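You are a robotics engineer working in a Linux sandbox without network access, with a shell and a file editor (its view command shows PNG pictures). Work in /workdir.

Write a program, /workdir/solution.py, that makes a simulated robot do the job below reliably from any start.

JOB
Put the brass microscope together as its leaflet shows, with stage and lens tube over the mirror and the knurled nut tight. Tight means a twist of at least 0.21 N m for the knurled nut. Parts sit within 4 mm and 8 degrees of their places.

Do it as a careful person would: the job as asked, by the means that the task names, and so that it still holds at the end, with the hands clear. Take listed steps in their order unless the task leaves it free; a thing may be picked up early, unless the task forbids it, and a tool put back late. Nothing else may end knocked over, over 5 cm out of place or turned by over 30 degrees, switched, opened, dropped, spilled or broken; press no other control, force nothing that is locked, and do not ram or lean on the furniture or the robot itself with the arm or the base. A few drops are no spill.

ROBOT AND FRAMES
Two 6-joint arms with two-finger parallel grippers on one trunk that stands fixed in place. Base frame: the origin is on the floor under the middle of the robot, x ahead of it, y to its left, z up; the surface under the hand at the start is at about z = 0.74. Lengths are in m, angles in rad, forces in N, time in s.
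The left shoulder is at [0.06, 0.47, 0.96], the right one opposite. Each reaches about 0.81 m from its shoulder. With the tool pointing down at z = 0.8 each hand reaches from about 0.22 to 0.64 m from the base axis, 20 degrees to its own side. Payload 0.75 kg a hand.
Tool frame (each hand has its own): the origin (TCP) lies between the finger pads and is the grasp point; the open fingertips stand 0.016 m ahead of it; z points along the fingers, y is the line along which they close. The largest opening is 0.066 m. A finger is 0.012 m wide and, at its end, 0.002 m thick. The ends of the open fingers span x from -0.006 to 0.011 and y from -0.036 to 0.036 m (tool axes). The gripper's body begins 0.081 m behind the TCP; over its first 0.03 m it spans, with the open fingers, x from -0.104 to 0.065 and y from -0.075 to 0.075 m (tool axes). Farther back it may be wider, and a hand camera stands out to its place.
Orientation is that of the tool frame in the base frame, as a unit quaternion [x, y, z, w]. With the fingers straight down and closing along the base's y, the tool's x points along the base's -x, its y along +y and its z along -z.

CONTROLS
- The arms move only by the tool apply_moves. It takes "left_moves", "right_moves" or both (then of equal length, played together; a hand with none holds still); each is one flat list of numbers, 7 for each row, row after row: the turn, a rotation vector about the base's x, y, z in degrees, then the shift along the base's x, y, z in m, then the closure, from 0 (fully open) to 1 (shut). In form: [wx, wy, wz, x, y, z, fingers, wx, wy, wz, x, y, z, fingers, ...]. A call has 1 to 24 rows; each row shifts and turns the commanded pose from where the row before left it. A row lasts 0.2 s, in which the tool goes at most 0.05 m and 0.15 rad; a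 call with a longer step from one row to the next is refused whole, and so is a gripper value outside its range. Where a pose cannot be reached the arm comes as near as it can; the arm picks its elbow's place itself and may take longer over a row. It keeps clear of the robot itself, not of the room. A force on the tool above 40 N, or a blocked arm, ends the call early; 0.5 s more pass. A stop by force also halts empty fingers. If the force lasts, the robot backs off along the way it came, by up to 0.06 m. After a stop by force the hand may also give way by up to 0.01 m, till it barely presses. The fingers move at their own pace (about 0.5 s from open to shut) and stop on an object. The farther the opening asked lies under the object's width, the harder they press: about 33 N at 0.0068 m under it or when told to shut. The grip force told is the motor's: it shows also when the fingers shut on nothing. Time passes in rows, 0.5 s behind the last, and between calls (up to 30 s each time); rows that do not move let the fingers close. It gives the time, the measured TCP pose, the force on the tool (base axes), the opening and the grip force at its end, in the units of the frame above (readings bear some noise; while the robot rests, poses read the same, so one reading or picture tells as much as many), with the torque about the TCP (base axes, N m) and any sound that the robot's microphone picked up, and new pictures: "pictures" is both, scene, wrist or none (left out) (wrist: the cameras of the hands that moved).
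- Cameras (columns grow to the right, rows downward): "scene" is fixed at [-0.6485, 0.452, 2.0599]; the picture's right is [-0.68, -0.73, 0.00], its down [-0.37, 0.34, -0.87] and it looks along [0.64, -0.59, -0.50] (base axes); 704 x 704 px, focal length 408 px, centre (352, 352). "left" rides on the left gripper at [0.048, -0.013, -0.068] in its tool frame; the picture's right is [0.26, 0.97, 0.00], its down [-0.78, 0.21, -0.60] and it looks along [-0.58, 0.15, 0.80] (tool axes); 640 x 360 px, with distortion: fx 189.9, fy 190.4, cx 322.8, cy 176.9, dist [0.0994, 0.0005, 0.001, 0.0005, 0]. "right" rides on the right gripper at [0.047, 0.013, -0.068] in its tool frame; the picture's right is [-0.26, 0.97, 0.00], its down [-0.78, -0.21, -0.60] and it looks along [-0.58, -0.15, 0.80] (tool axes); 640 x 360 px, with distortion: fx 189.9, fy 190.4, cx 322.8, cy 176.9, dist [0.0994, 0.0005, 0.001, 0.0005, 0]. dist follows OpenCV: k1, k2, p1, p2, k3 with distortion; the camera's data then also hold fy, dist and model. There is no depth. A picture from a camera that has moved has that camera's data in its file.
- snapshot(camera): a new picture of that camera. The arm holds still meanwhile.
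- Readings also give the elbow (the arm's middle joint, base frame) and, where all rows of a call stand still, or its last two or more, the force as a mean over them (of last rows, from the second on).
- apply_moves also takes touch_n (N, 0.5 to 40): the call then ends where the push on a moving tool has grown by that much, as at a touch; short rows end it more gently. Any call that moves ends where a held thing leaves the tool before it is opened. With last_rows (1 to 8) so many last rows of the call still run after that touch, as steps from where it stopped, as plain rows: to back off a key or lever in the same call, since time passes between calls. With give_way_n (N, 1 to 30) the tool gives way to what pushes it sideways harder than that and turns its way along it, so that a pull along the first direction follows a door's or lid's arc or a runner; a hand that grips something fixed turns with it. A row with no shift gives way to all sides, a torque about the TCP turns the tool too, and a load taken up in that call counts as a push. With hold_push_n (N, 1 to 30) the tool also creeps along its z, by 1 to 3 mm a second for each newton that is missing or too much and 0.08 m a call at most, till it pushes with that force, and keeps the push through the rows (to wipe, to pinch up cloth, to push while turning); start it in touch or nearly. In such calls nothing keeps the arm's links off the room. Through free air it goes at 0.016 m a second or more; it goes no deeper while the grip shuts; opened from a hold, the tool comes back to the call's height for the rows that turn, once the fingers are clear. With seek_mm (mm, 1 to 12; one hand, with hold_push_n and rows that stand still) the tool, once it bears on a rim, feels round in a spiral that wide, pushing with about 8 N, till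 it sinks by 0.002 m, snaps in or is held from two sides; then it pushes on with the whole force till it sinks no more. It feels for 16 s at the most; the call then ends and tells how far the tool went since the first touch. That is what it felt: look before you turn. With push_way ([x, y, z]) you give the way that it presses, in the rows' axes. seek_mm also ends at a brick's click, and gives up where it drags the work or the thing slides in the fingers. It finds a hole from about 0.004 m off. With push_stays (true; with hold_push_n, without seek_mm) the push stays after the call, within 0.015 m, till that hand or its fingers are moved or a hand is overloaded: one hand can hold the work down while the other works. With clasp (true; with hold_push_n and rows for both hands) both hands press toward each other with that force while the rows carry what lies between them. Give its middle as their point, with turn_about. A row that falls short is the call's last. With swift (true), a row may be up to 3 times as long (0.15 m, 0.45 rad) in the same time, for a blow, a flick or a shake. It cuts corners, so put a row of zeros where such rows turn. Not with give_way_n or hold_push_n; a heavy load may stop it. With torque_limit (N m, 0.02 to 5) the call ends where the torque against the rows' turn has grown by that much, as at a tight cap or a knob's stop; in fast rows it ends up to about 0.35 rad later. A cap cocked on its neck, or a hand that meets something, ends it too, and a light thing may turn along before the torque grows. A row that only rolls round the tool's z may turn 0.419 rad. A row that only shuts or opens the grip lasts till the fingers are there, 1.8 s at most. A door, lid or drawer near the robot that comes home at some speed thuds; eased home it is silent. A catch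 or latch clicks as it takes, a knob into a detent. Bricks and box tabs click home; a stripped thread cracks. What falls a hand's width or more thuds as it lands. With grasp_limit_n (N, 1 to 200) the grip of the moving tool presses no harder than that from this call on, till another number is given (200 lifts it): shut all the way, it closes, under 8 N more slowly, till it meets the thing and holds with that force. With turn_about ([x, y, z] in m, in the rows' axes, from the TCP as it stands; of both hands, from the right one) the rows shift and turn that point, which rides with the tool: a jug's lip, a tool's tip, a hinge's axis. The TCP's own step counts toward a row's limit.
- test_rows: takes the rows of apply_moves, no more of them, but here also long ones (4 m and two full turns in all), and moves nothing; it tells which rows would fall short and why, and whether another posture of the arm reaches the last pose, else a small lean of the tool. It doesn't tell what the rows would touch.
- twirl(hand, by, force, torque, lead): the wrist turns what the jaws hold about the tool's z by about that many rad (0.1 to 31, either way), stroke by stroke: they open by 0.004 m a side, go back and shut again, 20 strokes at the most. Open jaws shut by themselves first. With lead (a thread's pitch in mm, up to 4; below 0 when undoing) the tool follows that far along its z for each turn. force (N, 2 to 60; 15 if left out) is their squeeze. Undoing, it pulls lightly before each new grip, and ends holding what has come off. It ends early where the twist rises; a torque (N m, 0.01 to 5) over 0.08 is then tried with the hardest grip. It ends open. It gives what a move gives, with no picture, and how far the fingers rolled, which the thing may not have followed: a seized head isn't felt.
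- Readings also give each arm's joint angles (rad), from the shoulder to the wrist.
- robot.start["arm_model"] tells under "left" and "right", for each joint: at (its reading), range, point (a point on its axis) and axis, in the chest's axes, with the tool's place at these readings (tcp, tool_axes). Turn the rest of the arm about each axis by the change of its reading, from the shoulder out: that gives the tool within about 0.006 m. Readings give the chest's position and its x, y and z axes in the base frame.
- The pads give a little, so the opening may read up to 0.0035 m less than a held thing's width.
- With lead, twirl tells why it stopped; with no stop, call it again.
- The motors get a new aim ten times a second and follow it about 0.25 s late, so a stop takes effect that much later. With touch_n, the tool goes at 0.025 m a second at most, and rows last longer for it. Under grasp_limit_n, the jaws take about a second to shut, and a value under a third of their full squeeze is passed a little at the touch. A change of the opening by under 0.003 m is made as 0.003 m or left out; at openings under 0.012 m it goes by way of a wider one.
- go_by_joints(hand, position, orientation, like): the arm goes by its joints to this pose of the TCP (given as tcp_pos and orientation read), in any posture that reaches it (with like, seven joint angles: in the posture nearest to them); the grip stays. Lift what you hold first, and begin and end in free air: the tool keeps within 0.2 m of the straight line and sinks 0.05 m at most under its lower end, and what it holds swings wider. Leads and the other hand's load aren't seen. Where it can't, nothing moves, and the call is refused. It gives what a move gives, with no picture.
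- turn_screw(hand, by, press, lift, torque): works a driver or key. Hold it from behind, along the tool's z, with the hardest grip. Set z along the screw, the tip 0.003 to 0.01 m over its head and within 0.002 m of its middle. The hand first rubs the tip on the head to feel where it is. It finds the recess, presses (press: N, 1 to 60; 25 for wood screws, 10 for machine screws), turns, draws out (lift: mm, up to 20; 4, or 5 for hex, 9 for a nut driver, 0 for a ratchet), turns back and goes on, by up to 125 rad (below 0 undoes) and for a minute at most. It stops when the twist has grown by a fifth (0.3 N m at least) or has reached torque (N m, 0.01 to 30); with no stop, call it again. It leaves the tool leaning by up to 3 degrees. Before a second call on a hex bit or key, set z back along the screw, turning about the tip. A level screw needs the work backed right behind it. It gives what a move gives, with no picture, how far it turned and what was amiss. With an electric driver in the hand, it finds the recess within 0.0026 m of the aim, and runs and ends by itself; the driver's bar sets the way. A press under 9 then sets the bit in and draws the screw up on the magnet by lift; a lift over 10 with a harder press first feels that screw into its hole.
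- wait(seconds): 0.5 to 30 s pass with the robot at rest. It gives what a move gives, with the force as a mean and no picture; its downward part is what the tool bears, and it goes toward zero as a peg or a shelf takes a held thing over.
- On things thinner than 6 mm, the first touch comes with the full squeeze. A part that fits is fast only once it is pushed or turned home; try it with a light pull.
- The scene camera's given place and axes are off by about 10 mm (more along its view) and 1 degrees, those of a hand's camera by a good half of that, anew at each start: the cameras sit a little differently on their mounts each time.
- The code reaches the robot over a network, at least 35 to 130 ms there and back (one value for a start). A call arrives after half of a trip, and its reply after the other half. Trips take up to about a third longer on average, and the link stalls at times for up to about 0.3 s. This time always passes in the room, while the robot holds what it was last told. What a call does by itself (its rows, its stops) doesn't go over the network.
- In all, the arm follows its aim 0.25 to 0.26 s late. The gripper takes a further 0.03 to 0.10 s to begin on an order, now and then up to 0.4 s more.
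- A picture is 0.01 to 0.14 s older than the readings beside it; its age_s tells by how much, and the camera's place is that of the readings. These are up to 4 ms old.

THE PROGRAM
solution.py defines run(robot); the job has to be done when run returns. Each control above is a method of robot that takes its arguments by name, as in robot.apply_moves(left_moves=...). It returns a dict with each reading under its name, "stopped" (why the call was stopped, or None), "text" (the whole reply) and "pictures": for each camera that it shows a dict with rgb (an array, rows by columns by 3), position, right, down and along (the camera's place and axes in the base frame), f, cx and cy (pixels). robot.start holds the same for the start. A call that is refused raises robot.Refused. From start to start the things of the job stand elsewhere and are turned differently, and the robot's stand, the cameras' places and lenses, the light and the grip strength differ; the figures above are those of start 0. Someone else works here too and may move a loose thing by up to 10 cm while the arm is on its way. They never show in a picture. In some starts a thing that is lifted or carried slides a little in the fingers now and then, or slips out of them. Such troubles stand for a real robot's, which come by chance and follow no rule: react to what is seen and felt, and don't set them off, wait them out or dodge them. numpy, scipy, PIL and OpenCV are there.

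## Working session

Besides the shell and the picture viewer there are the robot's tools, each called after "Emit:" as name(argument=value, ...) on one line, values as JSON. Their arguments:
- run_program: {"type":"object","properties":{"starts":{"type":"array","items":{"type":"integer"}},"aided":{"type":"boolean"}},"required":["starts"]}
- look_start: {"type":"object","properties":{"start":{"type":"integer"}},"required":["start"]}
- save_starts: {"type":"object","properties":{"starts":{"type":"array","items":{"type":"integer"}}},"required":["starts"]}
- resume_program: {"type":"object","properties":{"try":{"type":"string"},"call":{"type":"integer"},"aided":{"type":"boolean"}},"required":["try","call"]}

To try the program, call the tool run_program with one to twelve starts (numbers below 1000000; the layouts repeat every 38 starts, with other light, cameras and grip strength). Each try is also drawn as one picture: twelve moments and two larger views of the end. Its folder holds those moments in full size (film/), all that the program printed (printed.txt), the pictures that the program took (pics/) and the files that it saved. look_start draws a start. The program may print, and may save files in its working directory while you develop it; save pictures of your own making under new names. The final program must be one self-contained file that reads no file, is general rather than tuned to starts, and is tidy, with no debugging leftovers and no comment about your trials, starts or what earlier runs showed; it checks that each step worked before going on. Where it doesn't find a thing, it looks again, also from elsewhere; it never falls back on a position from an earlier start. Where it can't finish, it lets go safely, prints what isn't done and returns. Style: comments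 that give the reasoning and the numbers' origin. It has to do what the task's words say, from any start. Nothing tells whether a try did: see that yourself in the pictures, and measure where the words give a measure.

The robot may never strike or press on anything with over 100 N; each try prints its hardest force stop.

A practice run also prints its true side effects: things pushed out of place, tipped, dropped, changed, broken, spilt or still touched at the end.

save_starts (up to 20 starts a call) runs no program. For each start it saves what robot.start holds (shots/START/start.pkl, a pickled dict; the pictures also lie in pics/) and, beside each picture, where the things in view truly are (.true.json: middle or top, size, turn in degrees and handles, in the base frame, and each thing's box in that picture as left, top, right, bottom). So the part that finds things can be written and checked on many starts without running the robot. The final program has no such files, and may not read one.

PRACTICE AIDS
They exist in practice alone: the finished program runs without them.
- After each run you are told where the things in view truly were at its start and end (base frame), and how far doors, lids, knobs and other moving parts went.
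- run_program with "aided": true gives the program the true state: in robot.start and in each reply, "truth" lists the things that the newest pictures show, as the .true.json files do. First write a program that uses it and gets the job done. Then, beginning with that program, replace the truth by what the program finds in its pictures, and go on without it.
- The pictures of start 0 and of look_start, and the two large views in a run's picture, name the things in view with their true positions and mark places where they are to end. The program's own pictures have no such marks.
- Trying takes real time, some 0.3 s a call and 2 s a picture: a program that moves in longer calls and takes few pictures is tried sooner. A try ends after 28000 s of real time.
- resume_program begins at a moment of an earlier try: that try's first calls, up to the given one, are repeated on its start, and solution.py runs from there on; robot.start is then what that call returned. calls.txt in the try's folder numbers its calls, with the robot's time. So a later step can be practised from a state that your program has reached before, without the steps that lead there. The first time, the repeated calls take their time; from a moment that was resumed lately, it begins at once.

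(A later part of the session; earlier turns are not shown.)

```bash
cd /workdir && wc -l src/*.py dev/rec.py dev/main.py && cat dev/build.sh && cat src/a_math.py src/d_parts.py
```

```text
    98 src/a_math.py
   139 src/b_solid.py
   254 src/c_view.py
   129 src/d_parts.py
   114 src/e_arm.py
   116 src/f_belief.py
   227 src/g_hand.py
   413 src/h_plan.py
   131 src/i_find.py
   355 src/j_sight.py
   377 src/k_job.py
    29 dev/rec.py
    23 dev/main.py
  2405 total
cd /workdir; cat src/[a-z]_*.py dev/rec.py dev/${1:-main}.py > solution.py; python3 -m py_compile solution.py && rm -rf __pycache__ && wc -l solution.py
import collections
import contextlib
import functools
import itertools

import cv2
import numpy as np
from scipy import ndimage
from scipy.spatial import ConvexHull
from scipy.spatial.transform import Rotation

MM = 1e-3
DEG = np.pi / 180
UP = np.array([0.0, 0.0, 1.0])


# ------------------------------------------------------------------ poses
# A pose is a 4 x 4 matrix. A small change of a pose is six numbers in the
# pose's own frame: a rotation vector, then a shift.

def rot(x=0.0, y=0.0, z=0.0):
    return cv2.Rodrigues(np.array([x, y, z], float))[0]


def rotvec(matrix):
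    return Rotation.from_matrix(matrix[..., :3, :3]).as_rotvec()


def pose(turn=None, at=(0, 0, 0)):
    out = np.eye(4)
    if turn is not None:
        out[:3, :3] = turn
    out[:3, 3] = at
    return out


def shift(x=0.0, y=0.0, z=0.0):
    return pose(at=(x, y, z))


def inv(p):
    return pose(p[:3, :3].T, -p[:3, :3].T @ p[:3, 3])


def apply(p, points):
    return np.asarray(points) @ p[:3, :3].T + p[:3, 3]


def changed(p, change):
    return p @ pose(rot(*change[:3]), change[3:])


def change_from(a, b):
    step = inv(a) @ b
    return np.r_[rotvec(step), step[:3, 3]]


def difference(a, b):
    """The turn and the shift that take pose a to pose b, along the room's axes."""
    return np.concatenate([rotvec(b[..., :3, :3] @ a[..., :3, :3].swapaxes(-1, -2)), (b - a)[..., :3, 3]], -1)


def moved(p, by):
    return pose(rot(*by[:3]) @ p[:3, :3], p[:3, 3] + by[3:])


def raised(p, height):
    return shift(z=height) @ p


def straight(start, goal, stride=15 * MM, turn=6 * DEG):
    """Poses on the straight way from one pose to another, both included."""
    whole = difference(start, goal)
    count = 2 + int(max(norm(whole[3:]) / stride, norm(whole[:3]) / turn))
    return np.array([moved(start, whole * part) for part in np.linspace(0, 1, count)])


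def carry_change(p):
    """The matrix that takes a change in frame a to frame b, for p = a as seen from b."""
    turn = p[:3, :3]
    return np.block([[turn, np.zeros((3, 3))], [np.cross(p[:3, 3], turn.T).T, turn]])


def spread(turn, move):
    """Covariance of a pose from standard deviations, each one number or three."""
    return np.diag(np.r_[np.broadcast_to(turn, 3), np.broadcast_to(move, 3)] ** 2)


def heading(p):
    return np.arctan2(p[1, 0], p[0, 0])


def wrap(angle):
    return (angle + np.pi) % (2 * np.pi) - np.pi


def norm(v):
    return np.linalg.norm(v, axis=-1)


# ------------------------------------------------------------------ the kit
# All sizes are in mm and were measured in pictures of the parts. A part's frame
# is the one it has in the microscope: z up, x from the post towards the mirror,
# the origin at its lowest level.
TABLE = 0.74
OPTICAL_AXIS = 60.0  # from the post


class Hold:
    """A way to pinch a part: the point between the pads, `depth` behind the fingertips, and the part's width there.

    sides: the headings that the tool's x may have in the part's frame. spare: how much wider the
    fingers open. A hold with some risk will do for moving the part about, but not for fitting it."""

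    def __init__(self, pinch, depth, width, sides=(0,), risk=0.0, spare=16):
        self.pinch, self.depth, self.sides, self.risk = np.multiply(pinch, MM), depth * MM, np.multiply(sides, DEG), risk
        self.width, self.opening = width * MM, (width + spare) * MM


class Part:
    """A thing's shape, the ways to hold it and its place in the microscope.

    seat: where its origin ends in the foot's frame. base: the part that takes it.
    travel: how far it goes down to the seat from where it may first touch, and
    from where it fits snugly."""

    def __init__(self, solids, holds=(), seat=(0, 0, 0), base="foot", travel=(0, 0), round=False):
        self.solids, self.body, self.holds, self.round = solids, Body(solids), holds, round
        self.seat, self.base = pose(at=np.multiply(seat, MM)), base
        self.travel, self.snug = np.multiply(travel, MM)
        points = np.vstack([solid.skin(4 * MM) for solid in solids])
        self.points = points[np.unique(np.rint(points / (5 * MM)), axis=0, return_index=True)[1]]
        self.height = points[:, 2].max()
        # For finding it in pictures: points inside, with their materials, and points close round it.
        points = np.random.default_rng(0).uniform(points.min(0) - 9 * MM, points.max(0) + 9 * MM, (20000, 3))
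        stuff = self.stuff_at(points)
        solid = np.isin(stuff, (BRASS, BLACK, STEEL, RED))
        self.inside, self.stuff = points[solid][:120], stuff[solid][:120]
        self.around = points[np.abs(self.body.distance(points) - 7 * MM) < 2 * MM][:200]
        self.outward = self.around - self.points[norm(self.around[:, None] - self.points).argmin(1)]
        self.colour = max((BRASS, BLACK, RED), key=list(self.stuff).count)
        self.rests = self.ways_to_rest(points[solid].mean(0))

    def stuff_at(self, points):
        return np.max([np.where(solid.contains(points), solid.stuff, -1) for solid in self.solids], 0)

    def ways_to_rest(self, centre):
        """Its poses on the table: upright first, then on every other side that has the centre of mass over it."""
        hull, rests = Hull(self.body.corners), [shift(z=TABLE)]
        ends_alike = (self.stuff_at(self.inside * (1, -1, -1) + (0, 0, self.height)) == self.stuff).all()
        for plane in hull.planes[np.argsort(-hull.planes @ np.r_[centre, 1])]:
            up = -plane[:3]
            alike = [abs(rest[2, 2] - up[2]) < 0.2 if self.round else rest[2, :3] @ up > 0.9 for rest in rests]
            if hull.contains(centre + up * (plane @ np.r_[centre, 1])) and not any(alike) and not (ends_alike and up[2] < -0.5):
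                turn = rot(y=-np.arccos(np.clip(up[2], -1, 1))) @ rot(z=0 if self.round else -np.arctan2(up[1], up[0]))
                rests.append(pose(turn, (0, 0, TABLE - plane[3])))
        return rests


def on_swivel(points):
    """The mirror's disc leans by 40 degrees about an axis 32.6 mm above the peg's end."""
    return points @ rot(y=40 * DEG).T + (0, 0, 32.6)


PARTS = {
    "foot": Part([
        Solid(BLACK, slab((-24.1, 22.7), (-49.7, 49.7), 16.9, 4.2, 8, 5.3)),
        *[Solid(BLACK, slab((12.7, 110.3), y, 18.9, 8, 8.8, 5.9)) for y in ((27.2, 50), (-50, -27.2))],
        Solid(BLACK, box((51.2, 68.8), (-30, 30), (0, 4.8))),
        Solid(BRASS, drum(17.8, 4.8, 19.5, OPTICAL_AXIS), drum(6.8, 5.8, 19.5, OPTICAL_AXIS)),
        Solid(BRASS, drum(35.8, 18.9, 20.8)),
        Solid(BRASS, drum(23, 20.8, 60.1)),
        Solid(BRASS, drum(33.5, 60.1, 63.4)),
        Solid(STEEL, np.vstack([square(11.9, 63.4, 130.7), square(7.5, 131.2, 132.6)])),
        Solid(STEEL, lathe((7.5, 132.6), (7.5, 147.7), (5.9, 148.5))),
    ], [Hold((0, 0, 78), 10, 11.9, (0, 90, 180, 270))]),
    "block": Part([
        Solid(RED, box((-85, 85), (-30, 30), (0, 33.5))),
        *[Solid(SHADE, drum(d, 32.5, 33.6, x)) for d, x in ((10, 56), (19.8, 0), (24.9, -55))],
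    ]),
    "mirror": Part([
        Solid(BRASS, drum(6.5, 0, 14)),
        Solid(BRASS, box((-5.7, 5.7), (-19.3, 19.3), (14, 15.6))),
        *[Solid(BRASS, box((-5.7, 5.7), (side * 17.3, side * 19.3), (15.6, 38.4))) for side in (1, -1)],
        Solid(BRASS, on_swivel(drum(33, -2, 2))),
        Solid(ANY, on_swivel(drum(30, 0, 2.2))),
    ], [Hold((0, 0, 30), 11, 38.5, (0, 180))], seat=(OPTICAL_AXIS, 0, 6), travel=(13.5, 13.5)),
    "stage": Part([
        Solid(BLACK, square(25.5, 0, 17.9), square(12.3, 0, 17.9)),
        Solid(BLACK, box((12.75, 24.1), (-13, 13), (0, 4.4))),
        Solid(BLACK, box((24.1, 92), (-35, 35), (0, 4.5)), drum(15.3, 0, 4.5, OPTICAL_AXIS)),
        *[Solid(STEEL, box((35.4, 74.1), (side * 21.6, side * 26.5), (4.5, 5.6))) for side in (1, -1)],
    ], [Hold((0, 0, 14), 7.5, 25.5, (90, 270)), Hold((1, 0, 11), 9, 25.5, (0, 180), risk=0.5),
        Hold((0, 0, 15), 6.5, 36, (45, 135, 225, 315), risk=0.5),
        # By the plate, with one finger in its hole.
        *[Hold((OPTICAL_AXIS, y, 4), 6, 29.3, (0, 180), risk=3, spare=10) for y in (20.3, -20.3)],
        Hold((78.8, 0, 4), 6, 26.3, (90, 270), risk=3, spare=10)], seat=(0, 0, 63.7), travel=(84.8, 67.5)),
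    "column": Part([
        Solid(BRASS, drum(24.8, 0, 34.3), drum(17.2, 0, 34.3)),
    ], [Hold((0, 0, 20), 11, 24.8)], seat=(0, 0, 81.7), travel=(66.8, 49.5), round=True),
    "arm": Part([
        Solid(BRASS, square(25.5, 0, 17.7), square(12.3, 0, 17.7)),
        Solid(BRASS, box((12.75, 44.5), (-6.6, 6.6), (2.6, 14.9))),
        Solid(BRASS, drum(33.8, 0, 24, OPTICAL_AXIS), drum(23.9, 0, 24, OPTICAL_AXIS)),
    ], [Hold((1, 0, 11), 9, 25.5, (0, 180)),
        Hold((OPTICAL_AXIS, 0, 18), 7, 33.8, (0, 25, 50, 130, 155, 180, 205, 230, 310, 335), risk=0.5)],
        seat=(0, 0, 115.8), travel=(32.7, 15.4)),
    # The nut's seat is where it meets the thread.
    "nut": Part([
        Solid(BRASS, drum(29.6, 4.3, 15), drum(7.9, 4.3, 15)),
        Solid(BRASS, drum(16, 0, 4.3), drum(7.9, 0, 4.3)),
    ], [Hold((0, 0, 11), 6.5, 29.6)], seat=(0, 0, 141), travel=(7.5, 7.5), round=True),
    "tube": Part([
        Solid(STEEL, drum(12.2, 0, 16.1)),
        Solid(BRASS, lathe((16.7, 16.1), (23.4, 19.9), (23.4, 56.4))),
        Solid(BLACK, drum(33, 56.4, 60.8)),
        Solid(BRASS, drum(23.4, 60.8, 111), drum(18.8, 81, 111)),
    ], [Hold((0, 0, 90), 12, 23.4)], seat=(OPTICAL_AXIS, 0, 83.4), base="arm", travel=(56.4, 36.5), round=True),
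    "eyepiece": Part([
        Solid(STEEL, drum(17.6, 0, 20.6)),
        Solid(BLACK, drum(26.3, 20.6, 32.3)),
        Solid(STEEL, drum(9.9, 31.3, 32.4)),
    ], [Hold((0, 0, 27), 8, 26.3)], seat=(OPTICAL_AXIS, 0, 173.8), base="tube", travel=(20.6, 20.6), round=True),
}
PEG_HOLE = shift(56 * MM, 0, 20 * MM)  # where the mirror stands in the block
THREAD = 7.5 * MM  # how far the nut is screwed down
ORDER = ("mirror", "stage", "column", "arm", "nut", "tube", "eyepiece")  # the leaflet's
```

```bash
cd /workdir && cat src/g_hand.py src/e_arm.py
```

```text
# ------------------------------------------------------------------ moving
class Trouble(Exception):
    """A step didn't work out; `names` are the things whose places are now in doubt."""

    def __init__(self, what, *names):
        super().__init__(what)
        self.names = names


class Hopeless(Exception):
    """Trying again won't help."""


class Hand:
    """Moves one arm to true poses.

    The joints are soft (about 0.3 N for each millimetre at the tool) and have
    friction, so the command has to lead the tool. Quick moves leave an error of
    several millimetres. Near things the hand goes in short steps, each of which
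    takes out most of the last one's error; that holds it to about a millimetre."""
    GAIN = 0.7
    MOST_LEAD = np.array([4 * DEG] * 3 + [12 * MM, 12 * MM, 18 * MM])  # some 5 N on anything in the way
    STIFFNESS = np.array([75, 170, 150, 65, 100, 25])  # N m per rad, from the forces read at a known lead
    HOIST = 1.5 * DEG  # the shoulder's friction: it needs this much more lead to rise than to sink

    def __init__(self, rig, side):
        self.rig, self.belief, self.side, self.arm = rig, rig.belief, side, ARMS[side]
        self.command = None
        self.astray = False  # a row fell short, so the robot's commanded pose isn't known
        self.rising = False
        self.low = False  # the fingers, or what they hold, may be next to something
        self.lag = 0.0  # how far the tool trails its command when it sinks freely
        self.closure = 0.0
        self.holds = self.hold = None  # the part between the fingers, and how it was taken
        self.tried = []  # the parts and grips with which a move went wrong

    def read(self, reply):
        # The TCP's position is told more finely than the joints are.
        self.reading = self.arm.tool(np.delete(reply[self.side + "_joint angles"], 2))
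        self.reading[:3, 3] = reply[self.side + "_tcp_pos"]
        self.joints = self.arm.joints(self.reading)
        self.gap = reply[self.side + "_finger_gap"]
        self.twist = self.reading[:3, 2] @ reply[self.side + "_ft_torque"]
        self.belief.set_joints(self.side, self.joints)
        self.halted = bool(reply.get("stopped"))
        if self.command is None or self.halted:
            self.command, self.rising, self.astray = self.reading, False, False
        elif any(key.startswith(self.side) and "reach" in key for key in reply):
            self.command, self.astray = self.reading, True

    @property
    def place(self):
        return self.belief.place(self.side)

    @property
    def command_joints(self):
        return self.arm.joints(self.command)

    def joints_for(self, tool):
        """What the motors read when the tool truly has this pose."""
        return self.arm.joints(tool @ inv(self.belief.local[self.side])) - self.belief.offset[self.side]

    def roll_angle(self, joints):
        """The last joint's angle, clockwise as seen from the wrist."""
        return self.arm.signs[5] * joints[5]

    def hoisted(self, joints, part):
        return self.arm.tool(joints - np.multiply.outer(part, [0, self.HOIST, 0, 0, 0, 0]))

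    def play(self, commands, rest=0, picture=False, **options):
        """Send commanded poses as rows, then `rest` rows that stand still."""
        commands, astray = [*commands, *[commands[-1] if len(commands) else self.command] * rest], self.astray
        for first in range(0, len(commands), 24):
            tools = np.array([self.command, *self.arm.within_reach(np.array(commands[first:first + 24]))])
            rows = difference(tools[:-1], tools[1:]) / np.repeat([DEG, 1], 3)
            rows = np.c_[rows, np.full(len(rows), self.closure)]
            self.command = tools[-1]
            shows = "wrist" if picture and first + 24 >= len(commands) else "none"
            reply = self.rig.call("apply_moves", **{self.side + "_moves": rows.ravel().tolist()}, pictures=shows, **options)
            if reply["stopped"] or self.astray:
                break
        if self.holds and self.gap < min(hold.width for hold in PARTS[self.holds].holds) - 5 * MM:
            raise Trouble(f"the {self.holds} slipped out of the fingers", self.holds)
        if reply["stopped"] and "torque_limit" not in options:
            raise Trouble(f"the {self.side} hand was stopped: {reply['stopped']}")
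        if self.astray and not astray:
            raise Trouble(f"the {self.side} arm didn't reach a pose on its way")
        return reply

    def regain(self):
        """Give the robot a commanded pose that is known again; only for free air."""
        self.rising = self.astray = False
        # If that is refused, the command is off by no more than a lead, which steering makes up for.
        with contextlib.suppress(Trouble):
            self.rig.call("go_by_joints", hand=self.side, position=self.reading[:3, 3].tolist(),
                          orientation=Rotation.from_matrix(self.reading[:3, :3]).as_quat().tolist(),
                          like=np.insert(self.joints, 2, 0).tolist())

    def follow(self, way, pace=0.035):
        """Go quickly through these closely spaced joint positions, `pace` metres a row."""
        if self.astray:
            self.regain()
        steps = difference(self.arm.tool(way[:-1]), self.arm.tool(way[1:]))
        # A row may turn by 0.15 rad; the move starts and ends gently.
        rows = np.r_[0, np.cumsum(np.maximum(norm(steps[:, 3:]) / pace, norm(steps[:, :3]) / 0.115))]
        speed = np.r_[0.25, 0.6, np.ones(int(rows[-1])), 0.6, 0.25]
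        marks = np.r_[0, np.cumsum(speed)] / speed.sum() * rows[-1]
        aims = np.array([np.interp(marks, rows, angles) for angles in way.T]).T
        # The present lead fades on the way, and the shoulder gets its own wherever it has to rise.
        lead = difference(self.arm.tool(aims[0]), self.command)
        commands, hoist = [], 0.0
        for number, (before, aim) in enumerate(zip(aims, aims[1:]), 1):
            hoist = np.clip(hoist + np.clip((before[1] - aim[1]) / DEG, -0.34, 0.34), 0, 1)
            commands.append(moved(self.hoisted(aim, hoist), lead * max(0, 1 - number / 4)))
        self.rising, self.lag = hoist > 0.5, 0.0
        self.play(commands, rest=2)

    def step(self, aim, onward, gain=GAIN, most_lead=MOST_LEAD, push=None):
        """Move the command on from one true pose to the next, and towards `aim` by a part of the error there.

        With `push`, the height isn't steered: the command lies that much lower than free sinking needs."""
        aim, onward = self.joints_for(np.array([aim, onward]))
        before, self.low = self.reading, True
        lead = difference(self.hoisted(aim, self.rising), self.command) + gain * difference(before, self.arm.tool(aim))
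        goal = self.arm.tool(onward)
        climb = (goal - before)[2, 3]
        self.rising = push is None and climb > (-1.5 * MM if self.rising else 4 * MM)
        lead = np.clip(lead, -most_lead, most_lead)
        if push is not None:
            lead[5] = -climb - self.lag - push
        self.play(straight(self.command, moved(self.hoisted(onward, self.rising), lead), 5 * MM, 1.5 * DEG)[1:])
        if push is None and (before - self.reading)[2, 3] > 2.5 * MM:
            self.lag += 0.6 * ((self.reading - self.command)[2, 3] - self.lag)

    def steer(self, goal, tolerance=1.2 * MM, point=(0, 0, 0), stride=10 * MM, tries=8, **options):
        """Straight to a true pose nearby, till `point` of the tool's frame is within `tolerance` sideways."""
        way = straight(self.place, goal, stride, 10 * DEG)
        for aim, onward in zip(way, way[1:]):
            self.step(aim, onward, **options)
        for _ in range(tries):
            off = apply(goal, point) - apply(self.place, point)
            # Friction in the shoulder makes the height the least exact, and the hardest to win back.
            if max(norm(off[:2]), -off[2] / 1.5, off[2] / 3.5, norm(difference(self.place, goal)[:3]) / 12) < tolerance:
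                break
            self.step(goal, goal, **options)
        return apply(self.place, point) - apply(goal, point)

    def sink(self, tool, lowest=np.inf, tries=8):
        """Down along the upright through this true pose till something bears the hand, and at least to this height."""
        for _ in range(tries):
            height = self.place[2, 3]
            self.step(tool, tool, push=8 * MM)
            if height - self.place[2, 3] < 0.8 * MM and height < lowest:
                break
        self.relax()

    def relax(self):
        self.step(self.place, self.place, push=0)

    def rise(self, height):
        """Straight up, slowly at first while the fingers may still be next to something."""
        start = self.place
        marks = [0, *np.arange(5 * MM, min(height, 20 * MM), 7 * MM), *np.arange(30 * MM, height, 20 * MM), height]
        for low, high in zip(marks, marks[1:]):
            self.step(raised(start, low), raised(start, high))
        for _ in range(4):
            if (self.place - start)[2, 3] > height - 5 * MM:
                break
            self.step(raised(start, height), raised(start, height))
        self.low = False

    def drag(self, goal, force):
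        """Pull something heavy up to 30 mm towards a true pose; each joint leads by its share of the force."""
        way = straight(self.place, goal, 5 * MM, 1.5 * DEG)[:7]
        pull = force * (goal - self.place)[:3, 3] / norm((goal - self.place)[:3, 3])
        lead = difference(self.reading, self.command)
        commands = [self.command]
        for tool, joints in zip(way, self.joints_for(way)):
            torques = self.arm.slopes(joints)[3:].T @ tool[:3, :3].T @ pull
            commands += [*straight(commands[-1], moved(self.arm.tool(joints + torques / self.STIFFNESS), lead), 8 * MM)[1:]]
        self.play(commands[1:], rest=1)
        self.play(straight(self.command, moved(self.reading, lead), 10 * MM)[1:])

    def roll(self, angle):
        """Turn quickly about the tool's own axis; such a row may have 0.419 rad."""
        self.play(self.command @ about(2, np.linspace(0, angle, 2 + int(abs(angle) / 0.4))[1:]), rest=1)

    def wind(self, angle):
        """Turn clockwise about the pads' middle; returns the twist that this took, with the wrist's own friction."""
        turns = about(2, np.linspace(0, angle, 2 + int(angle / 0.14))[1:])
        self.play(self.command @ shift(PAD_MIDDLE) @ turns @ shift(-PAD_MIDDLE), rest=1, torque_limit=0.25)
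        return -self.twist

    def set_gap(self, gap, **options):
        self.closure = float(np.clip(1 - gap / FULL_GAP, 0, 1))
        self.play([], rest=2, **options)

    def shut(self, force):
        self.set_gap(0, grasp_limit_n=force)
        self.play([], rest=3)


class Rig:
    """The robot, and what is believed about it and the parts."""

    def __init__(self, robot):
        self.robot = robot
        self.belief = Belief()
        self.hands = {side: Hand(self, side) for side in SIDES}
        for hand in self.hands.values():
            hand.read(robot.start)

    def call(self, name, **arguments):
        try:
            reply = getattr(self.robot, name)(**arguments)
        except self.robot.Refused as refusal:
            raise Trouble(f"a move was refused ({refusal})") from None
        for hand in self.hands.values():
            hand.read(reply)
        return reply

    def picture(self, hand):
        view = View(hand.play([], rest=1, picture=True)["pictures"][hand.side])
        view.side, view.joints, view.gap = hand.side, hand.joints, round(hand.gap / MM)
        return view


# ------------------------------------------------------------------ the robot
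SIDES = ("left", "right")
FULL_GAP = 66 * MM
FINGERTIP = np.array([2.0, 0, 15.5]) * MM  # the middle between the fingers' ends, in the tool frame
PAD_MIDDLE = 2.5 * MM  # along the tool's x


def mount(side):
    """The hand camera in the tool frame, as it is meant to sit."""
    s = 1 if side == "left" else -1
    axes = [[0.2564 * s, -0.7757, -0.5766], [0.9666, 0.206 * s, 0.1527 * s], [0, -0.5965, 0.8026]]
    return pose(Rotation.from_matrix(axes).as_matrix(), (0.0475, -0.0127 * s, -0.068))


@functools.lru_cache
def fingers(gap_mm):
    """Both fingers' blades, then their roots, in the tool frame; measured in the hand's pictures."""
    blade = np.vstack([box((-1.9, 8.2), (0, 1.8), [15.2]), box((-16.9, 17.5), (3, 17), [-28])])
    root = np.vstack([box((-17.4, 18), (2.5, 18), [-26]), box([40], (4, 26), [-50]), box((-24, 40), (4, 26), [-72])])
    return [Solid(BLACK, (piece + (0, gap_mm / 2, 0)) * (1, side, 1)) for piece in (blade, root) for side in (1, -1)]


@functools.lru_cache
def jaws(gap_mm):
    return Body(fingers(gap_mm))


# The fingers' rail, the camera, the bracket at the back and the wrist in the tool frame, measured in
# the other hand's pictures; then the forearm as seen from the wrist.
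PALM = Body([Solid(BLACK, box((-29, 29), (-76, 76), (-114, -78))),
             Solid(BLACK, box((27, 67), (-30, 30), (-102, -66))),
             Solid(BLACK, np.vstack([box((-106, -27), (-38, 38), [-101]), box((-128, -27), (-38, 38), (-160, -130))])),
             Solid(BLACK, box((-45, 45), (-45, 45), (-240, -111)))])
FOREARM = Body([Solid(BLACK, box((-300, 0), (-45, 45), (-45, 45)))])


def about(axis, angle):
    """Turns about x, y or z (0, 1, 2) by each of these angles."""
    i, j = (axis + 1) % 3, (axis + 2) % 3
    out = np.zeros(np.shape(angle) + (4, 4)) + np.eye(4)
    out[..., i, i] = out[..., j, j] = np.cos(angle)
    out[..., j, i], out[..., i, j] = np.sin(angle), -np.sin(angle)
    return out


class Arm:
    """The six joints that move, with the lengths and ranges of the robot's arm_model."""
    AXES = (2, 1, 1, 0, 1, 0)
    UPPER, FOREARM, HAND = np.array([0.06, 0, 0.3]), 0.3, 0.19975
    LINKS = (np.eye(4), pose(rot(y=-np.pi / 2), UPPER), shift(FOREARM), np.eye(4), np.eye(4),
             pose(rot(y=np.pi / 2), (HAND, 0, 0)))
    STOPS = np.array([[-3.04, -1.8, 0.33, -3.04, -1.8, -3.04], [3.04, 1.21, 3.09, 3.04, 2.19, 3.04]])
    # For planning: clear of the stops, of a stretched elbow and of a straight wrist.
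    LOW = np.array([-2.9, -1.7, 0.55, -2.9, 0.3, -2.95])
    HIGH = np.array([2.9, 1.19, 2.9, 2.9, 2.1, 2.95])
    PLATFORM = (0.14, 0.80)  # x and z of its upper front edge, from where test_rows reports the robot's body

    def __init__(self, side):
        s = -1 if side == "left" else 1
        self.signs = np.array([s, 1, 1, s, 1, s])
        self.shoulder = np.array([0.06, -0.47 * s, 0.96])

    def frames(self, joints):
        """Each joint's frame, and last the tool's."""
        frames = [pose(at=self.shoulder)]
        for number, (axis, link) in enumerate(zip(self.AXES, self.LINKS)):
            frames.append(frames[-1] @ about(axis, self.signs[number] * joints[..., number]) @ link)
        return frames

    def tool(self, joints):
        return self.frames(joints)[-1]

    def slopes(self, joints):
        """The change of the tool's pose for each joint's turn."""
        *frames, tool = self.frames(joints)
        return np.array([carry_change(inv(tool) @ frame)[:, axis] for frame, axis in zip(frames, self.AXES)]).T * self.signs

    def joints(self, tool):
        """The joints for one tool pose or many; a pose out of reach gives a stretched elbow."""
        wrist = tool[..., :3, 3] - self.HAND * tool[..., :3, 2] - self.shoulder
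        upper, crank = norm(self.UPPER), np.arctan2(self.UPPER[0], self.UPPER[2])
        bend = np.arccos(np.clip((norm(wrist) ** 2 - upper ** 2 - self.FOREARM ** 2) / (2 * upper * self.FOREARM), -1, 1))
        swing = np.arctan2(wrist[..., 1], wrist[..., 0])
        lift = (np.arctan2(norm(wrist[..., :2]), wrist[..., 2]) - crank
                - np.arctan2(self.FOREARM * np.sin(bend), upper + self.FOREARM * np.cos(bend)))
        rest = about(1, np.pi / 2 - lift - bend - crank) @ about(2, -swing) @ tool @ about(1, -np.pi / 2)
        return self.signs * np.stack([swing, lift, bend + crank, np.arctan2(rest[..., 1, 0], -rest[..., 2, 0]),
                                      np.arccos(np.clip(rest[..., 0, 0], -1, 1)),
                                      np.arctan2(rest[..., 0, 1], rest[..., 0, 2])], -1)

    def within_reach(self, tools):
        return self.tool(np.clip(self.joints(tools), *self.STOPS))

    def lifted(self, joints, heights):
        """The joints with the tool raised by each height, and drawn in where it would get out of reach."""
        tools = np.array([raised(self.tool(joints), height) for height in heights])
        wrists = tools[:, :3, 3] - self.HAND * tools[:, :3, 2] - self.shoulder
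        reach = np.sqrt(max(0.57, norm(wrists[0])) ** 2 - wrists[:, 2:] ** 2)
        tools[:, :2, 3] -= wrists[:, :2] * np.maximum(0, 1 - reach / norm(wrists[:, :2])[:, None])
        return np.clip(self.joints(tools), np.minimum(self.LOW, joints), np.maximum(self.HIGH, joints))

    def room(self, joints):
        """The least angle left to any joint; below zero the pose is out of reach."""
        return np.minimum(joints - self.LOW, self.HIGH - joints).min(-1)

    def off_platform(self, joints):
        """The robot keeps its hands 4 cm from its own platform; the distance to that, less the command's usual lead."""
        corners = apply(self.tool(joints), np.vstack([PALM.corners, jaws(round(FULL_GAP / MM)).corners]))
        return norm(np.maximum(0, corners[:, ::2] - self.PLATFORM)).min() - 0.05


ARMS = {side: Arm(side) for side in SIDES}
```

```bash
cd /workdir && cat src/k_job.py
```

```text
# ------------------------------------------------------------------ the job
GRIP_FORCE = 30  # N
PACE = 4 * MM  # a step on the way into a hole
# N m beyond the wrist's friction. The job asks for 0.21, and the readings waver by about 0.06.
TWIST = 0.32
PITCH = 1.25 * MM
STROKE = 240 * DEG  # the knurl has twelve flats, so each stroke meets them as the last one left them
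OVER_NUT = 19 * MM  # this much above their grip, the fingertips are 1 cm clear of the nut
DRAG = 11  # N, the foot's friction on the table
ANY_TURN = np.inf


class Job(Sight):
    def __init__(self, robot):
        super().__init__(robot)
        self.foot_placed = self.tight = False
        self.moves = collections.Counter()
        self.twists = []  # what the nut has held against in each stroke

    def fetch(self, move):
        hand, name, hold, belief = move.hand, move.name, move.grip.hold, self.belief
        tool = move.start.place @ move.grip.tool
        grip = inv(belief.place(name)) @ tool
        self.go(hand, raised(tool, self.scene().lift_for(name)), hold.opening)
        for height, tolerance in ((15 * MM, 2.5 * MM), (0, 1.2 * MM)):
            self.look(hand, name)
            if norm((belief.place(name) @ grip - tool)[:3, 3]) > 12 * MM:
                raise Trouble(f"the {name} has been moved")
            off = hand.steer(raised(belief.place(name) @ grip, height), tolerance)
        if norm(off[:2]) > 4 * MM or off[2] > 5.5 * MM:
            raise Trouble(f"the fingers didn't get round the {name}", name)
        if hold.pinch[2] < 6 * MM:
            # A plate is thinner than the hand's height is sure.
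            hand.sink(belief.place(name) @ grip)
        elif off[2] > 1.5 * MM:
            # The fingertips may stand on the table, and would stick there.
            hand.relax()
        hand.shut(GRIP_FORCE)
        if not min(each.width for each in PARTS[name].holds) - 5 * MM < hand.gap < hold.width + 4 * MM:
            hand.set_gap(hold.opening)
            raise Trouble(f"the fingers missed the {name}", name)
        hand.holds, hand.hold = name, hold
        belief.hang(name, hand.side)
        # The pads bring the part to their middle and square it up.
        belief.loosen(name, in_pads(belief.local[name], (2, 0.7, 8 if hold.risk else 2), (0.5, 2, 0.5)))
        self.look(hand)

    def lift(self, hand):
        if hand.low:
            hand.rise(self.scene().lift_for(hand.holds))
            self.look(hand)

    def release(self, hand, onto):
        name, belief = hand.holds, self.belief
        hand.holds = None
        if onto is None:
            self.stand(name, belief.place(name))
        else:
            belief.hang(name, onto)
            belief.loosen(name, spread(1.5 * DEG, 1 * MM))
        hand.set_gap(hand.hold.opening)
        hand.rise(self.scene().lift_for(name) if name == "foot" else HOVER)
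        self.look(hand, name)

    def slide(self, hand, goal):
        """Drag the foot over the table bit by bit, as long as the post stays between the pads."""
        belief, force = self.belief, DRAG
        for _ in range(12):
            before = belief.place("foot")
            hand.drag(goal @ inv(belief.local["foot"]), force)
            belief.loosen("foot", in_pads(belief.local["foot"], (1, 1, 2), (2, 0.3, 2)))
            belief.know(None, "foot", belief.place("foot") @ shift(z=TABLE - belief.place("foot")[2, 3]), ANY_TURN, (np.inf, np.inf, MM))
            self.look(hand)
            left, gone = (norm((belief.place("foot") - place)[:2, 3]) for place in (goal, before))
            crept = norm(apply(inv(belief.local["foot"]), FINGERTIP - (0, 0, PARTS["foot"].holds[0].depth))[:2])
            print('   drag', len(self.robot.log), f'left {left*1000:.1f} gone {gone*1000:.1f} crept {crept*1000:.1f} force {force}', self.robot.true('foot')) #DBG
            if left < 12 * MM or crept > 4.5 * MM:
                break
            if gone < 10 * MM:
                force = min(force + 3, 2 * DRAG)
        hand.relax()
        self.release(hand, None)

    def set_down(self, hand, place):
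        name, belief = hand.holds, self.belief
        self.lift(hand)
        self.go(hand, raised(place, 30 * MM) @ inv(belief.local[name]))
        self.look(hand)
        tool = place @ inv(belief.local[name])
        hand.steer(raised(tool, 5 * MM), 2.5 * MM)
        hand.sink(tool, tool[2, 3] + 4 * MM)
        self.release(hand, None)

    def insert(self, hand, base, seat):
        """Let the held part down into its seat, a pose in the base's frame."""
        name, belief = hand.holds, self.belief
        part = PARTS[name]

        def off():
            return change_from(belief.place(base) @ seat, belief.place(name))[3:]

        def tool(height, aim=(0, 0, 0)):
            return belief.place(base) @ seat @ pose(rot(z=aim[2]), (*aim[:2], height)) @ inv(belief.local[name])

        if norm(off()[:2]) < 3 * MM and off()[2] < part.snug - 3 * MM:
            hand.steer(tool(off()[2]), point=belief.local[name][:3, 3])
        else:
            self.lift(hand)
            self.go(hand, tool(part.travel + ABOVE_ENTRY))
            self.look(hand, base)
            hand.steer(tool(part.travel + 21 * MM), 2.5 * MM, belief.local[name][:3, 3])
            # A joint's friction turns with its way, so the hand runs true only after a few equal steps.
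            for level in (14 * MM, 6 * MM):
                for _ in range(8):
                    if off()[2] > part.travel + level:
                        hand.step(tool(off()[2]), tool(off()[2] - PACE))
                        print('     pre', len(self.robot.log), off() * 1000 - (0, 0, part.travel * 1000), hand.lag * 1000) #DBG
                if level > 10 * MM:
                    self.look(hand, base)
        aim = last = np.zeros(3)
        stalls, push, grip = 0, PACE, belief.local[name]
        for _ in range(90):
            height = off()[2]
            hand.step(tool(height, last), tool(height, aim), push=push)
            sunk, inside, last = height - off()[2], off()[2] < part.snug - 3 * MM, aim
            print('     ', len(self.robot.log), stalls, off() * 1000, aim * 1000, 'push %.1f' % (push * 1000)) #DBG
            # Some 3 N on a rim, and 6 N in the hole.
            push = np.clip(push + 0.6 * (PACE * (1 + 0.5 * inside) - sunk), 2 * MM, (20 if inside else 10) * MM)
            if sunk > 0.8 * MM:
                if inside:
                    belief.know(base, name, seat @ shift(z=off()[2]), ANY_TURN, (0.5 * MM, 0.5 * MM, np.inf))
                    aim = last = np.zeros(3)
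                    stalls = 0
                continue
            if height < 3 * MM and push > 7 * MM:
                break
            if stalls % 10 == 2:
                if abs(height - part.snug) < 2.5 * MM:
                    belief.know(base, name, seat @ shift(z=part.snug), ANY_TURN, (np.inf, np.inf, 0.5 * MM))
                self.look(hand)
                if not inside and np.arccos(min(1, grip[:3, 2] @ belief.local[name][:3, 2])) > 5 * DEG:
                    raise Trouble(f"the {name} has tipped between the pads")
            # It stands on a rim: rub to and fro over the hole's likely place, ever wider, and rock a square hole.
            reach = 0.45 * MM * np.sqrt(stalls)
            aim = np.array([reach * np.cos(2.4 * stalls), reach * np.sin(2.4 * stalls), 0 if part.round else 2 * DEG * np.sin(1.3 * stalls)])
            stalls += 1
            if stalls > 35:
                break
        if off()[2] > 3 * MM:
            raise Trouble(f"the {name} didn't go in")
        hand.relax()
        self.release(hand, "foot" if base != "block" else base)

    def carry_out(self, move):
        hand, name, belief = move.hand, move.name, self.belief
        # A round part was planned for as if it stood turned towards the hand.
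        end = move.end.place @ inv(move.start.place) @ belief.place(name)
        base = {"seat": PARTS[name].base, "block": "block", "table": None}[move.onto]
        seat = inv(belief.place(base)) @ end
        if move.onto == "seat":
            seat = shift(*(PARTS[name].seat - PARTS[base].seat)[:3, 3]) @ about(2, heading(seat))
        if not hand.holds:
            self.fetch(move)
        if name == "foot":
            self.slide(hand, end)
        elif base is None:
            self.set_down(hand, end)
        else:
            self.insert(hand, base, seat)

    def thread_left(self):
        return self.belief.between("foot", "nut")[0][2, 3] - PARTS["nut"].seat[2, 3] + THREAD

    def over_nut(self, hand, roll):
        """The tool with the pads' middle on the screw, and its last joint `roll` clockwise from the middle of its range."""
        tool = self.belief.place("foot") @ shift(z=self.belief.between("foot", "nut")[0][2, 3]) @ TURNING_GRIP.tool
        return tool @ about(2, roll - hand.roll_angle(hand.joints_for(tool))) @ shift(-PAD_MIDDLE)

    def take_nut(self, hand):
        """Turn back above the nut, where the hand's drift does no harm, and come down on it; returns the wrist's friction."""
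        hand.roll(-STROKE / 2 - 0.15 - hand.roll_angle(hand.joints))
        friction = np.median([hand.wind(0.03) for _ in range(5)])
        self.look(hand, "nut")
        if norm((self.over_nut(hand, -STROKE / 2) - hand.place)[:2, 3]) > 12 * MM:
            raise Trouble("the foot has been moved")
        hand.steer(raised(self.over_nut(hand, -STROKE / 2), 9 * MM), 1.5 * MM)
        self.look(hand)
        off = hand.steer(self.over_nut(hand, -STROKE / 2))
        print('   round nut', len(self.robot.log), off * 1000, 'left %.1f' % (self.thread_left() * 1000), 'friction %.2f' % friction, self.robot.true('nut'), self.robot.true('foot')) #DBG
        if norm(off[:2]) > 3 * MM or not -4 * MM < off[2] < 5.5 * MM:
            raise Trouble("the fingers didn't get round the nut")
        return friction

    def stroke(self, hand):
        """One stroke with the hardest grip; returns the greatest twist that the nut held against.

        Once the nut bears, the twist grows by about 0.015 N m a degree, and from about 0.45 N m
        on the foot turns along. So the last millimetre of the thread goes in small steps."""
        belief, friction = self.belief, self.take_nut(hand)
        lead, start = difference(hand.reading, hand.command), hand.roll_angle(hand.joints)
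        hand.shut(200)
        # The pads give by up to 3.5 mm.
        if not -4.5 * MM < hand.gap - TURNING_GRIP.hold.width < 4 * MM:
            raise Trouble("the fingers missed the nut", "nut")
        gap, axis, left, twists = hand.gap, apply(hand.place, (PAD_MIDDLE, 0, 0)), self.thread_left(), [0.0, 0.0]
        while hand.roll_angle(hand.command_joints) < STROKE / 2 - 0.01 and np.mean(twists[-2:]) < TWIST and len(twists) < 120:
            step = 0.035 if max(twists[-2:]) > 0.12 else 0.1 if left < 1.7 * MM else STROKE / 6
            twists.append(hand.wind(min(step, STROKE / 2 - hand.roll_angle(hand.command_joints))) - friction)
            drift = apply(hand.place, (PAD_MIDDLE, 0, 0)) - axis
            # From the knurl's corners to its flats the opening shrinks by 1 mm; any more, and the nut is leaving the pads.
            if hand.halted or hand.gap < gap - 1.6 * MM or norm(drift[:2]) > 5 * MM:
                break
        print('      stroke', len(self.robot.log), 'turned %.0f' % ((hand.roll_angle(hand.joints) - start) / DEG), np.array(twists[2:][-12:]), 'gap %.1f>%.1f' % (gap * 1000, hand.gap * 1000), 'drift', drift * 1000, self.robot.true('nut'), self.robot.true('foot')) #DBG
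        # With the lead that it had before, the hand stays put when it lets go.
        hand.play(straight(hand.command, moved(hand.reading, lead))[1:])
        hand.set_gap(TURNING_GRIP.hold.opening)
        hand.rise(OVER_NUT)
        down = np.clip(PITCH * (hand.roll_angle(hand.joints) - start) / (2 * np.pi), 0, max(0, left))
        belief.local["nut"] = belief.local["nut"] @ shift(z=-down)
        belief.loosen("nut", spread(0.3 * DEG, np.array([0.2, 0.2, 0.3]) * MM))
        belief.loosen("foot", on_level(belief.place("foot"), 1 * DEG, 1 * MM, 0, 0))
        return np.convolve(twists, (0.5, 0.5)).max()

    def tighten(self):
        belief, scene = self.belief, self.scene()
        hand = max(self.hands.values(), key=lambda hand: scene.turning_room(hand, belief.place("foot")))
        self.go(hand, raised(self.over_nut(hand, 0), HOVER), TURNING_GRIP.hold.opening)
        self.look(hand, "nut")
        hand.steer(raised(self.over_nut(hand, 0), OVER_NUT), 2 * MM)
        # The thread takes nine full strokes.
        for _ in range(20):
            self.twists.append(self.stroke(hand))
            # A weak grip may slip a little short of the aim; that will do if it shows again and again.
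            self.tight = self.twists[-1] >= TWIST or sum(twist > 0.8 * TWIST for twist in self.twists) > 2
            if self.tight:
                break
        hand.rise(HOVER - OVER_NUT)
        self.look(hand, "nut")
        self.tight = self.tight and self.thread_left() < 2 * MM
        if not self.tight:
            raise Trouble("the nut doesn't get tight")

    def undone(self):
        scene = self.scene()
        return [name for name in ORDER if not scene.seated(name)]

    def inspect(self):
        """Look at the finished microscope afresh from several sides; tells whether all is in place."""
        belief = self.belief
        hand = min(self.hands.values(), key=lambda hand: norm(hand.arm.shoulder - belief.place("foot")[:3, 3]))
        for name in ORDER:
            belief.loosen(name, spread(1.5 * DEG, 1 * MM))
        self.tour(hand, apply(belief.place("foot"), (0.04, 0, 0)), 3)
        print('INSPECT', len(self.robot.log), *[f'{name[:3]} {change_from(self.scene().seat_of(name), belief.place(name)) * U}\n' for name in ORDER], dict(self.misses)) #DBG
        self.mind_misses(2)
        return not self.undone()

    def choose(self, due, scene):
        """The next move towards seating this part, or None."""
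        for hand in self.hands.values():
            if hand.holds:
                return scene.plan(due) if hand.holds == due else scene.relay(hand.holds, list(scene.takes(hand.holds)))
        move = None
        # The foot can be slid only while its post is bare.
        if not self.foot_placed and self.moves["foot"] < 5 and due in ORDER[:2]:
            move = scene.plan_foot()
            self.foot_placed = move is None
        move = move or scene.plan(due)
        return move and scene.with_foresight(move, [name for name in ORDER if self.moves[name] < 3])

    def advance(self):
        """Do the next thing; False when nothing is left."""
        self.mind_misses(4)
        due = next(iter(self.undone()), None)
        if not self.tight and due in ("tube", "eyepiece", None) and not any(hand.holds for hand in self.hands.values()):
            self.robot.tag = 'tighten' #DBG
            self.tighten()
            return True
        if due is None:
            self.robot.tag = 'inspect' #DBG
            return not self.inspect()
        move = self.choose(due, self.scene()) or self.choose(due, self.scene().but(-5 * MM))
        if move is None or self.moves[move.name] > 9:
            raise Hopeless(f"no hand can bring the {due} to its place")
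        self.moves[move.name] += 1
        self.robot.tag = move.name #DBG
        print('MOVE', len(self.robot.log), move.hand.side, move.name, move.onto, f'lean {lean_of(move.end.place @ move.grip.tool) / DEG:.0f}', difference(move.start.place, move.end.place) * U) #DBG
        move.hand.tried.append((move.name, move.grip))
        self.carry_out(move)
        move.hand.tried.pop()
        self.confirmed.clear()
        print('  rests', change_from(self.scene().seat_of(move.name), self.belief.place(move.name)) * U if move.onto == 'seat' else difference(move.end.place, self.belief.place(move.name)) * U, self.robot.true(move.name)) #DBG
        return True

    def back_off(self, hand):
        """Take a hand up and away from what it was at."""
        if hand.holds == "foot":
            self.release(hand, None)
        elif hand.holds:
            self.lift(hand)
        elif hand.low:
            hand.set_gap(min(FULL_GAP, max(hand.gap + 8 * MM, 34 * MM)))
            hand.rise(HOVER)

    def recover(self, trouble):
        """Get clear, and find whatever is in doubt."""
        belief = self.belief
        self.doubted.update(trouble.names)
        for hand in self.hands.values():
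            if hand.holds in self.doubted:
                belief.hang(hand.holds, None)
                hand.holds = None
        for name in trouble.names:
            # What a part sits on may have been moved with it.
            if belief.parent[name] in PARTS:
                self.doubted.add(belief.parent[name])
        if "foot" in self.doubted:
            self.foot_placed = False
        for hand in self.hands.values():
            self.back_off(hand)
        if self.doubted:
            self.find_again()

    def work(self):
        self.robot.tag = 'survey' #DBG
        self.survey()
        last = None
        for _ in range(20):
            try:
                if last:
                    self.robot.tag = 'recover' #DBG
                    self.recover(last)
                while self.advance():
                    pass
                return
            except Trouble as trouble:
                print('TROUBLE', len(self.robot.log), trouble, *[self.robot.true(name) for name in trouble.names]) #DBG
                last = trouble
        raise last

    def let_go(self, hand):
        """Put down what the hand holds, on bare table if there is a way, and else just where it is."""
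        try:
            self.back_off(hand)
            scene = self.scene()
            move = hand.holds and scene.relay(hand.holds, list(scene.takes(hand.holds)))
            if move:
                self.carry_out(move)
        except Trouble:
            pass
        if hand.holds:
            hand.holds = None
            hand.sink(hand.place, tries=40)
            self.back_off(hand)

    def finish(self):
        """Leave both hands empty and clear of the work."""
        for step in (self.let_go, self.park):
            for hand in self.hands.values():
                try:
                    step(hand)
                except Trouble as trouble:
                    print(f"While taking the hands away, {trouble}.")


def run(robot):
    job = Job(robot)
    try:
        job.work()
        print("The microscope is put together and its nut is tight.")
    except (Trouble, Hopeless) as trouble:
        undone = [f"the {name} isn't in place" for name in job.undone()] + ["the nut isn't tight"] * (not job.tight)
        print(f"Stopped because {trouble}. Not done: {'; '.join(undone) or 'the last check'}.")
    finally:
        job.finish()
```

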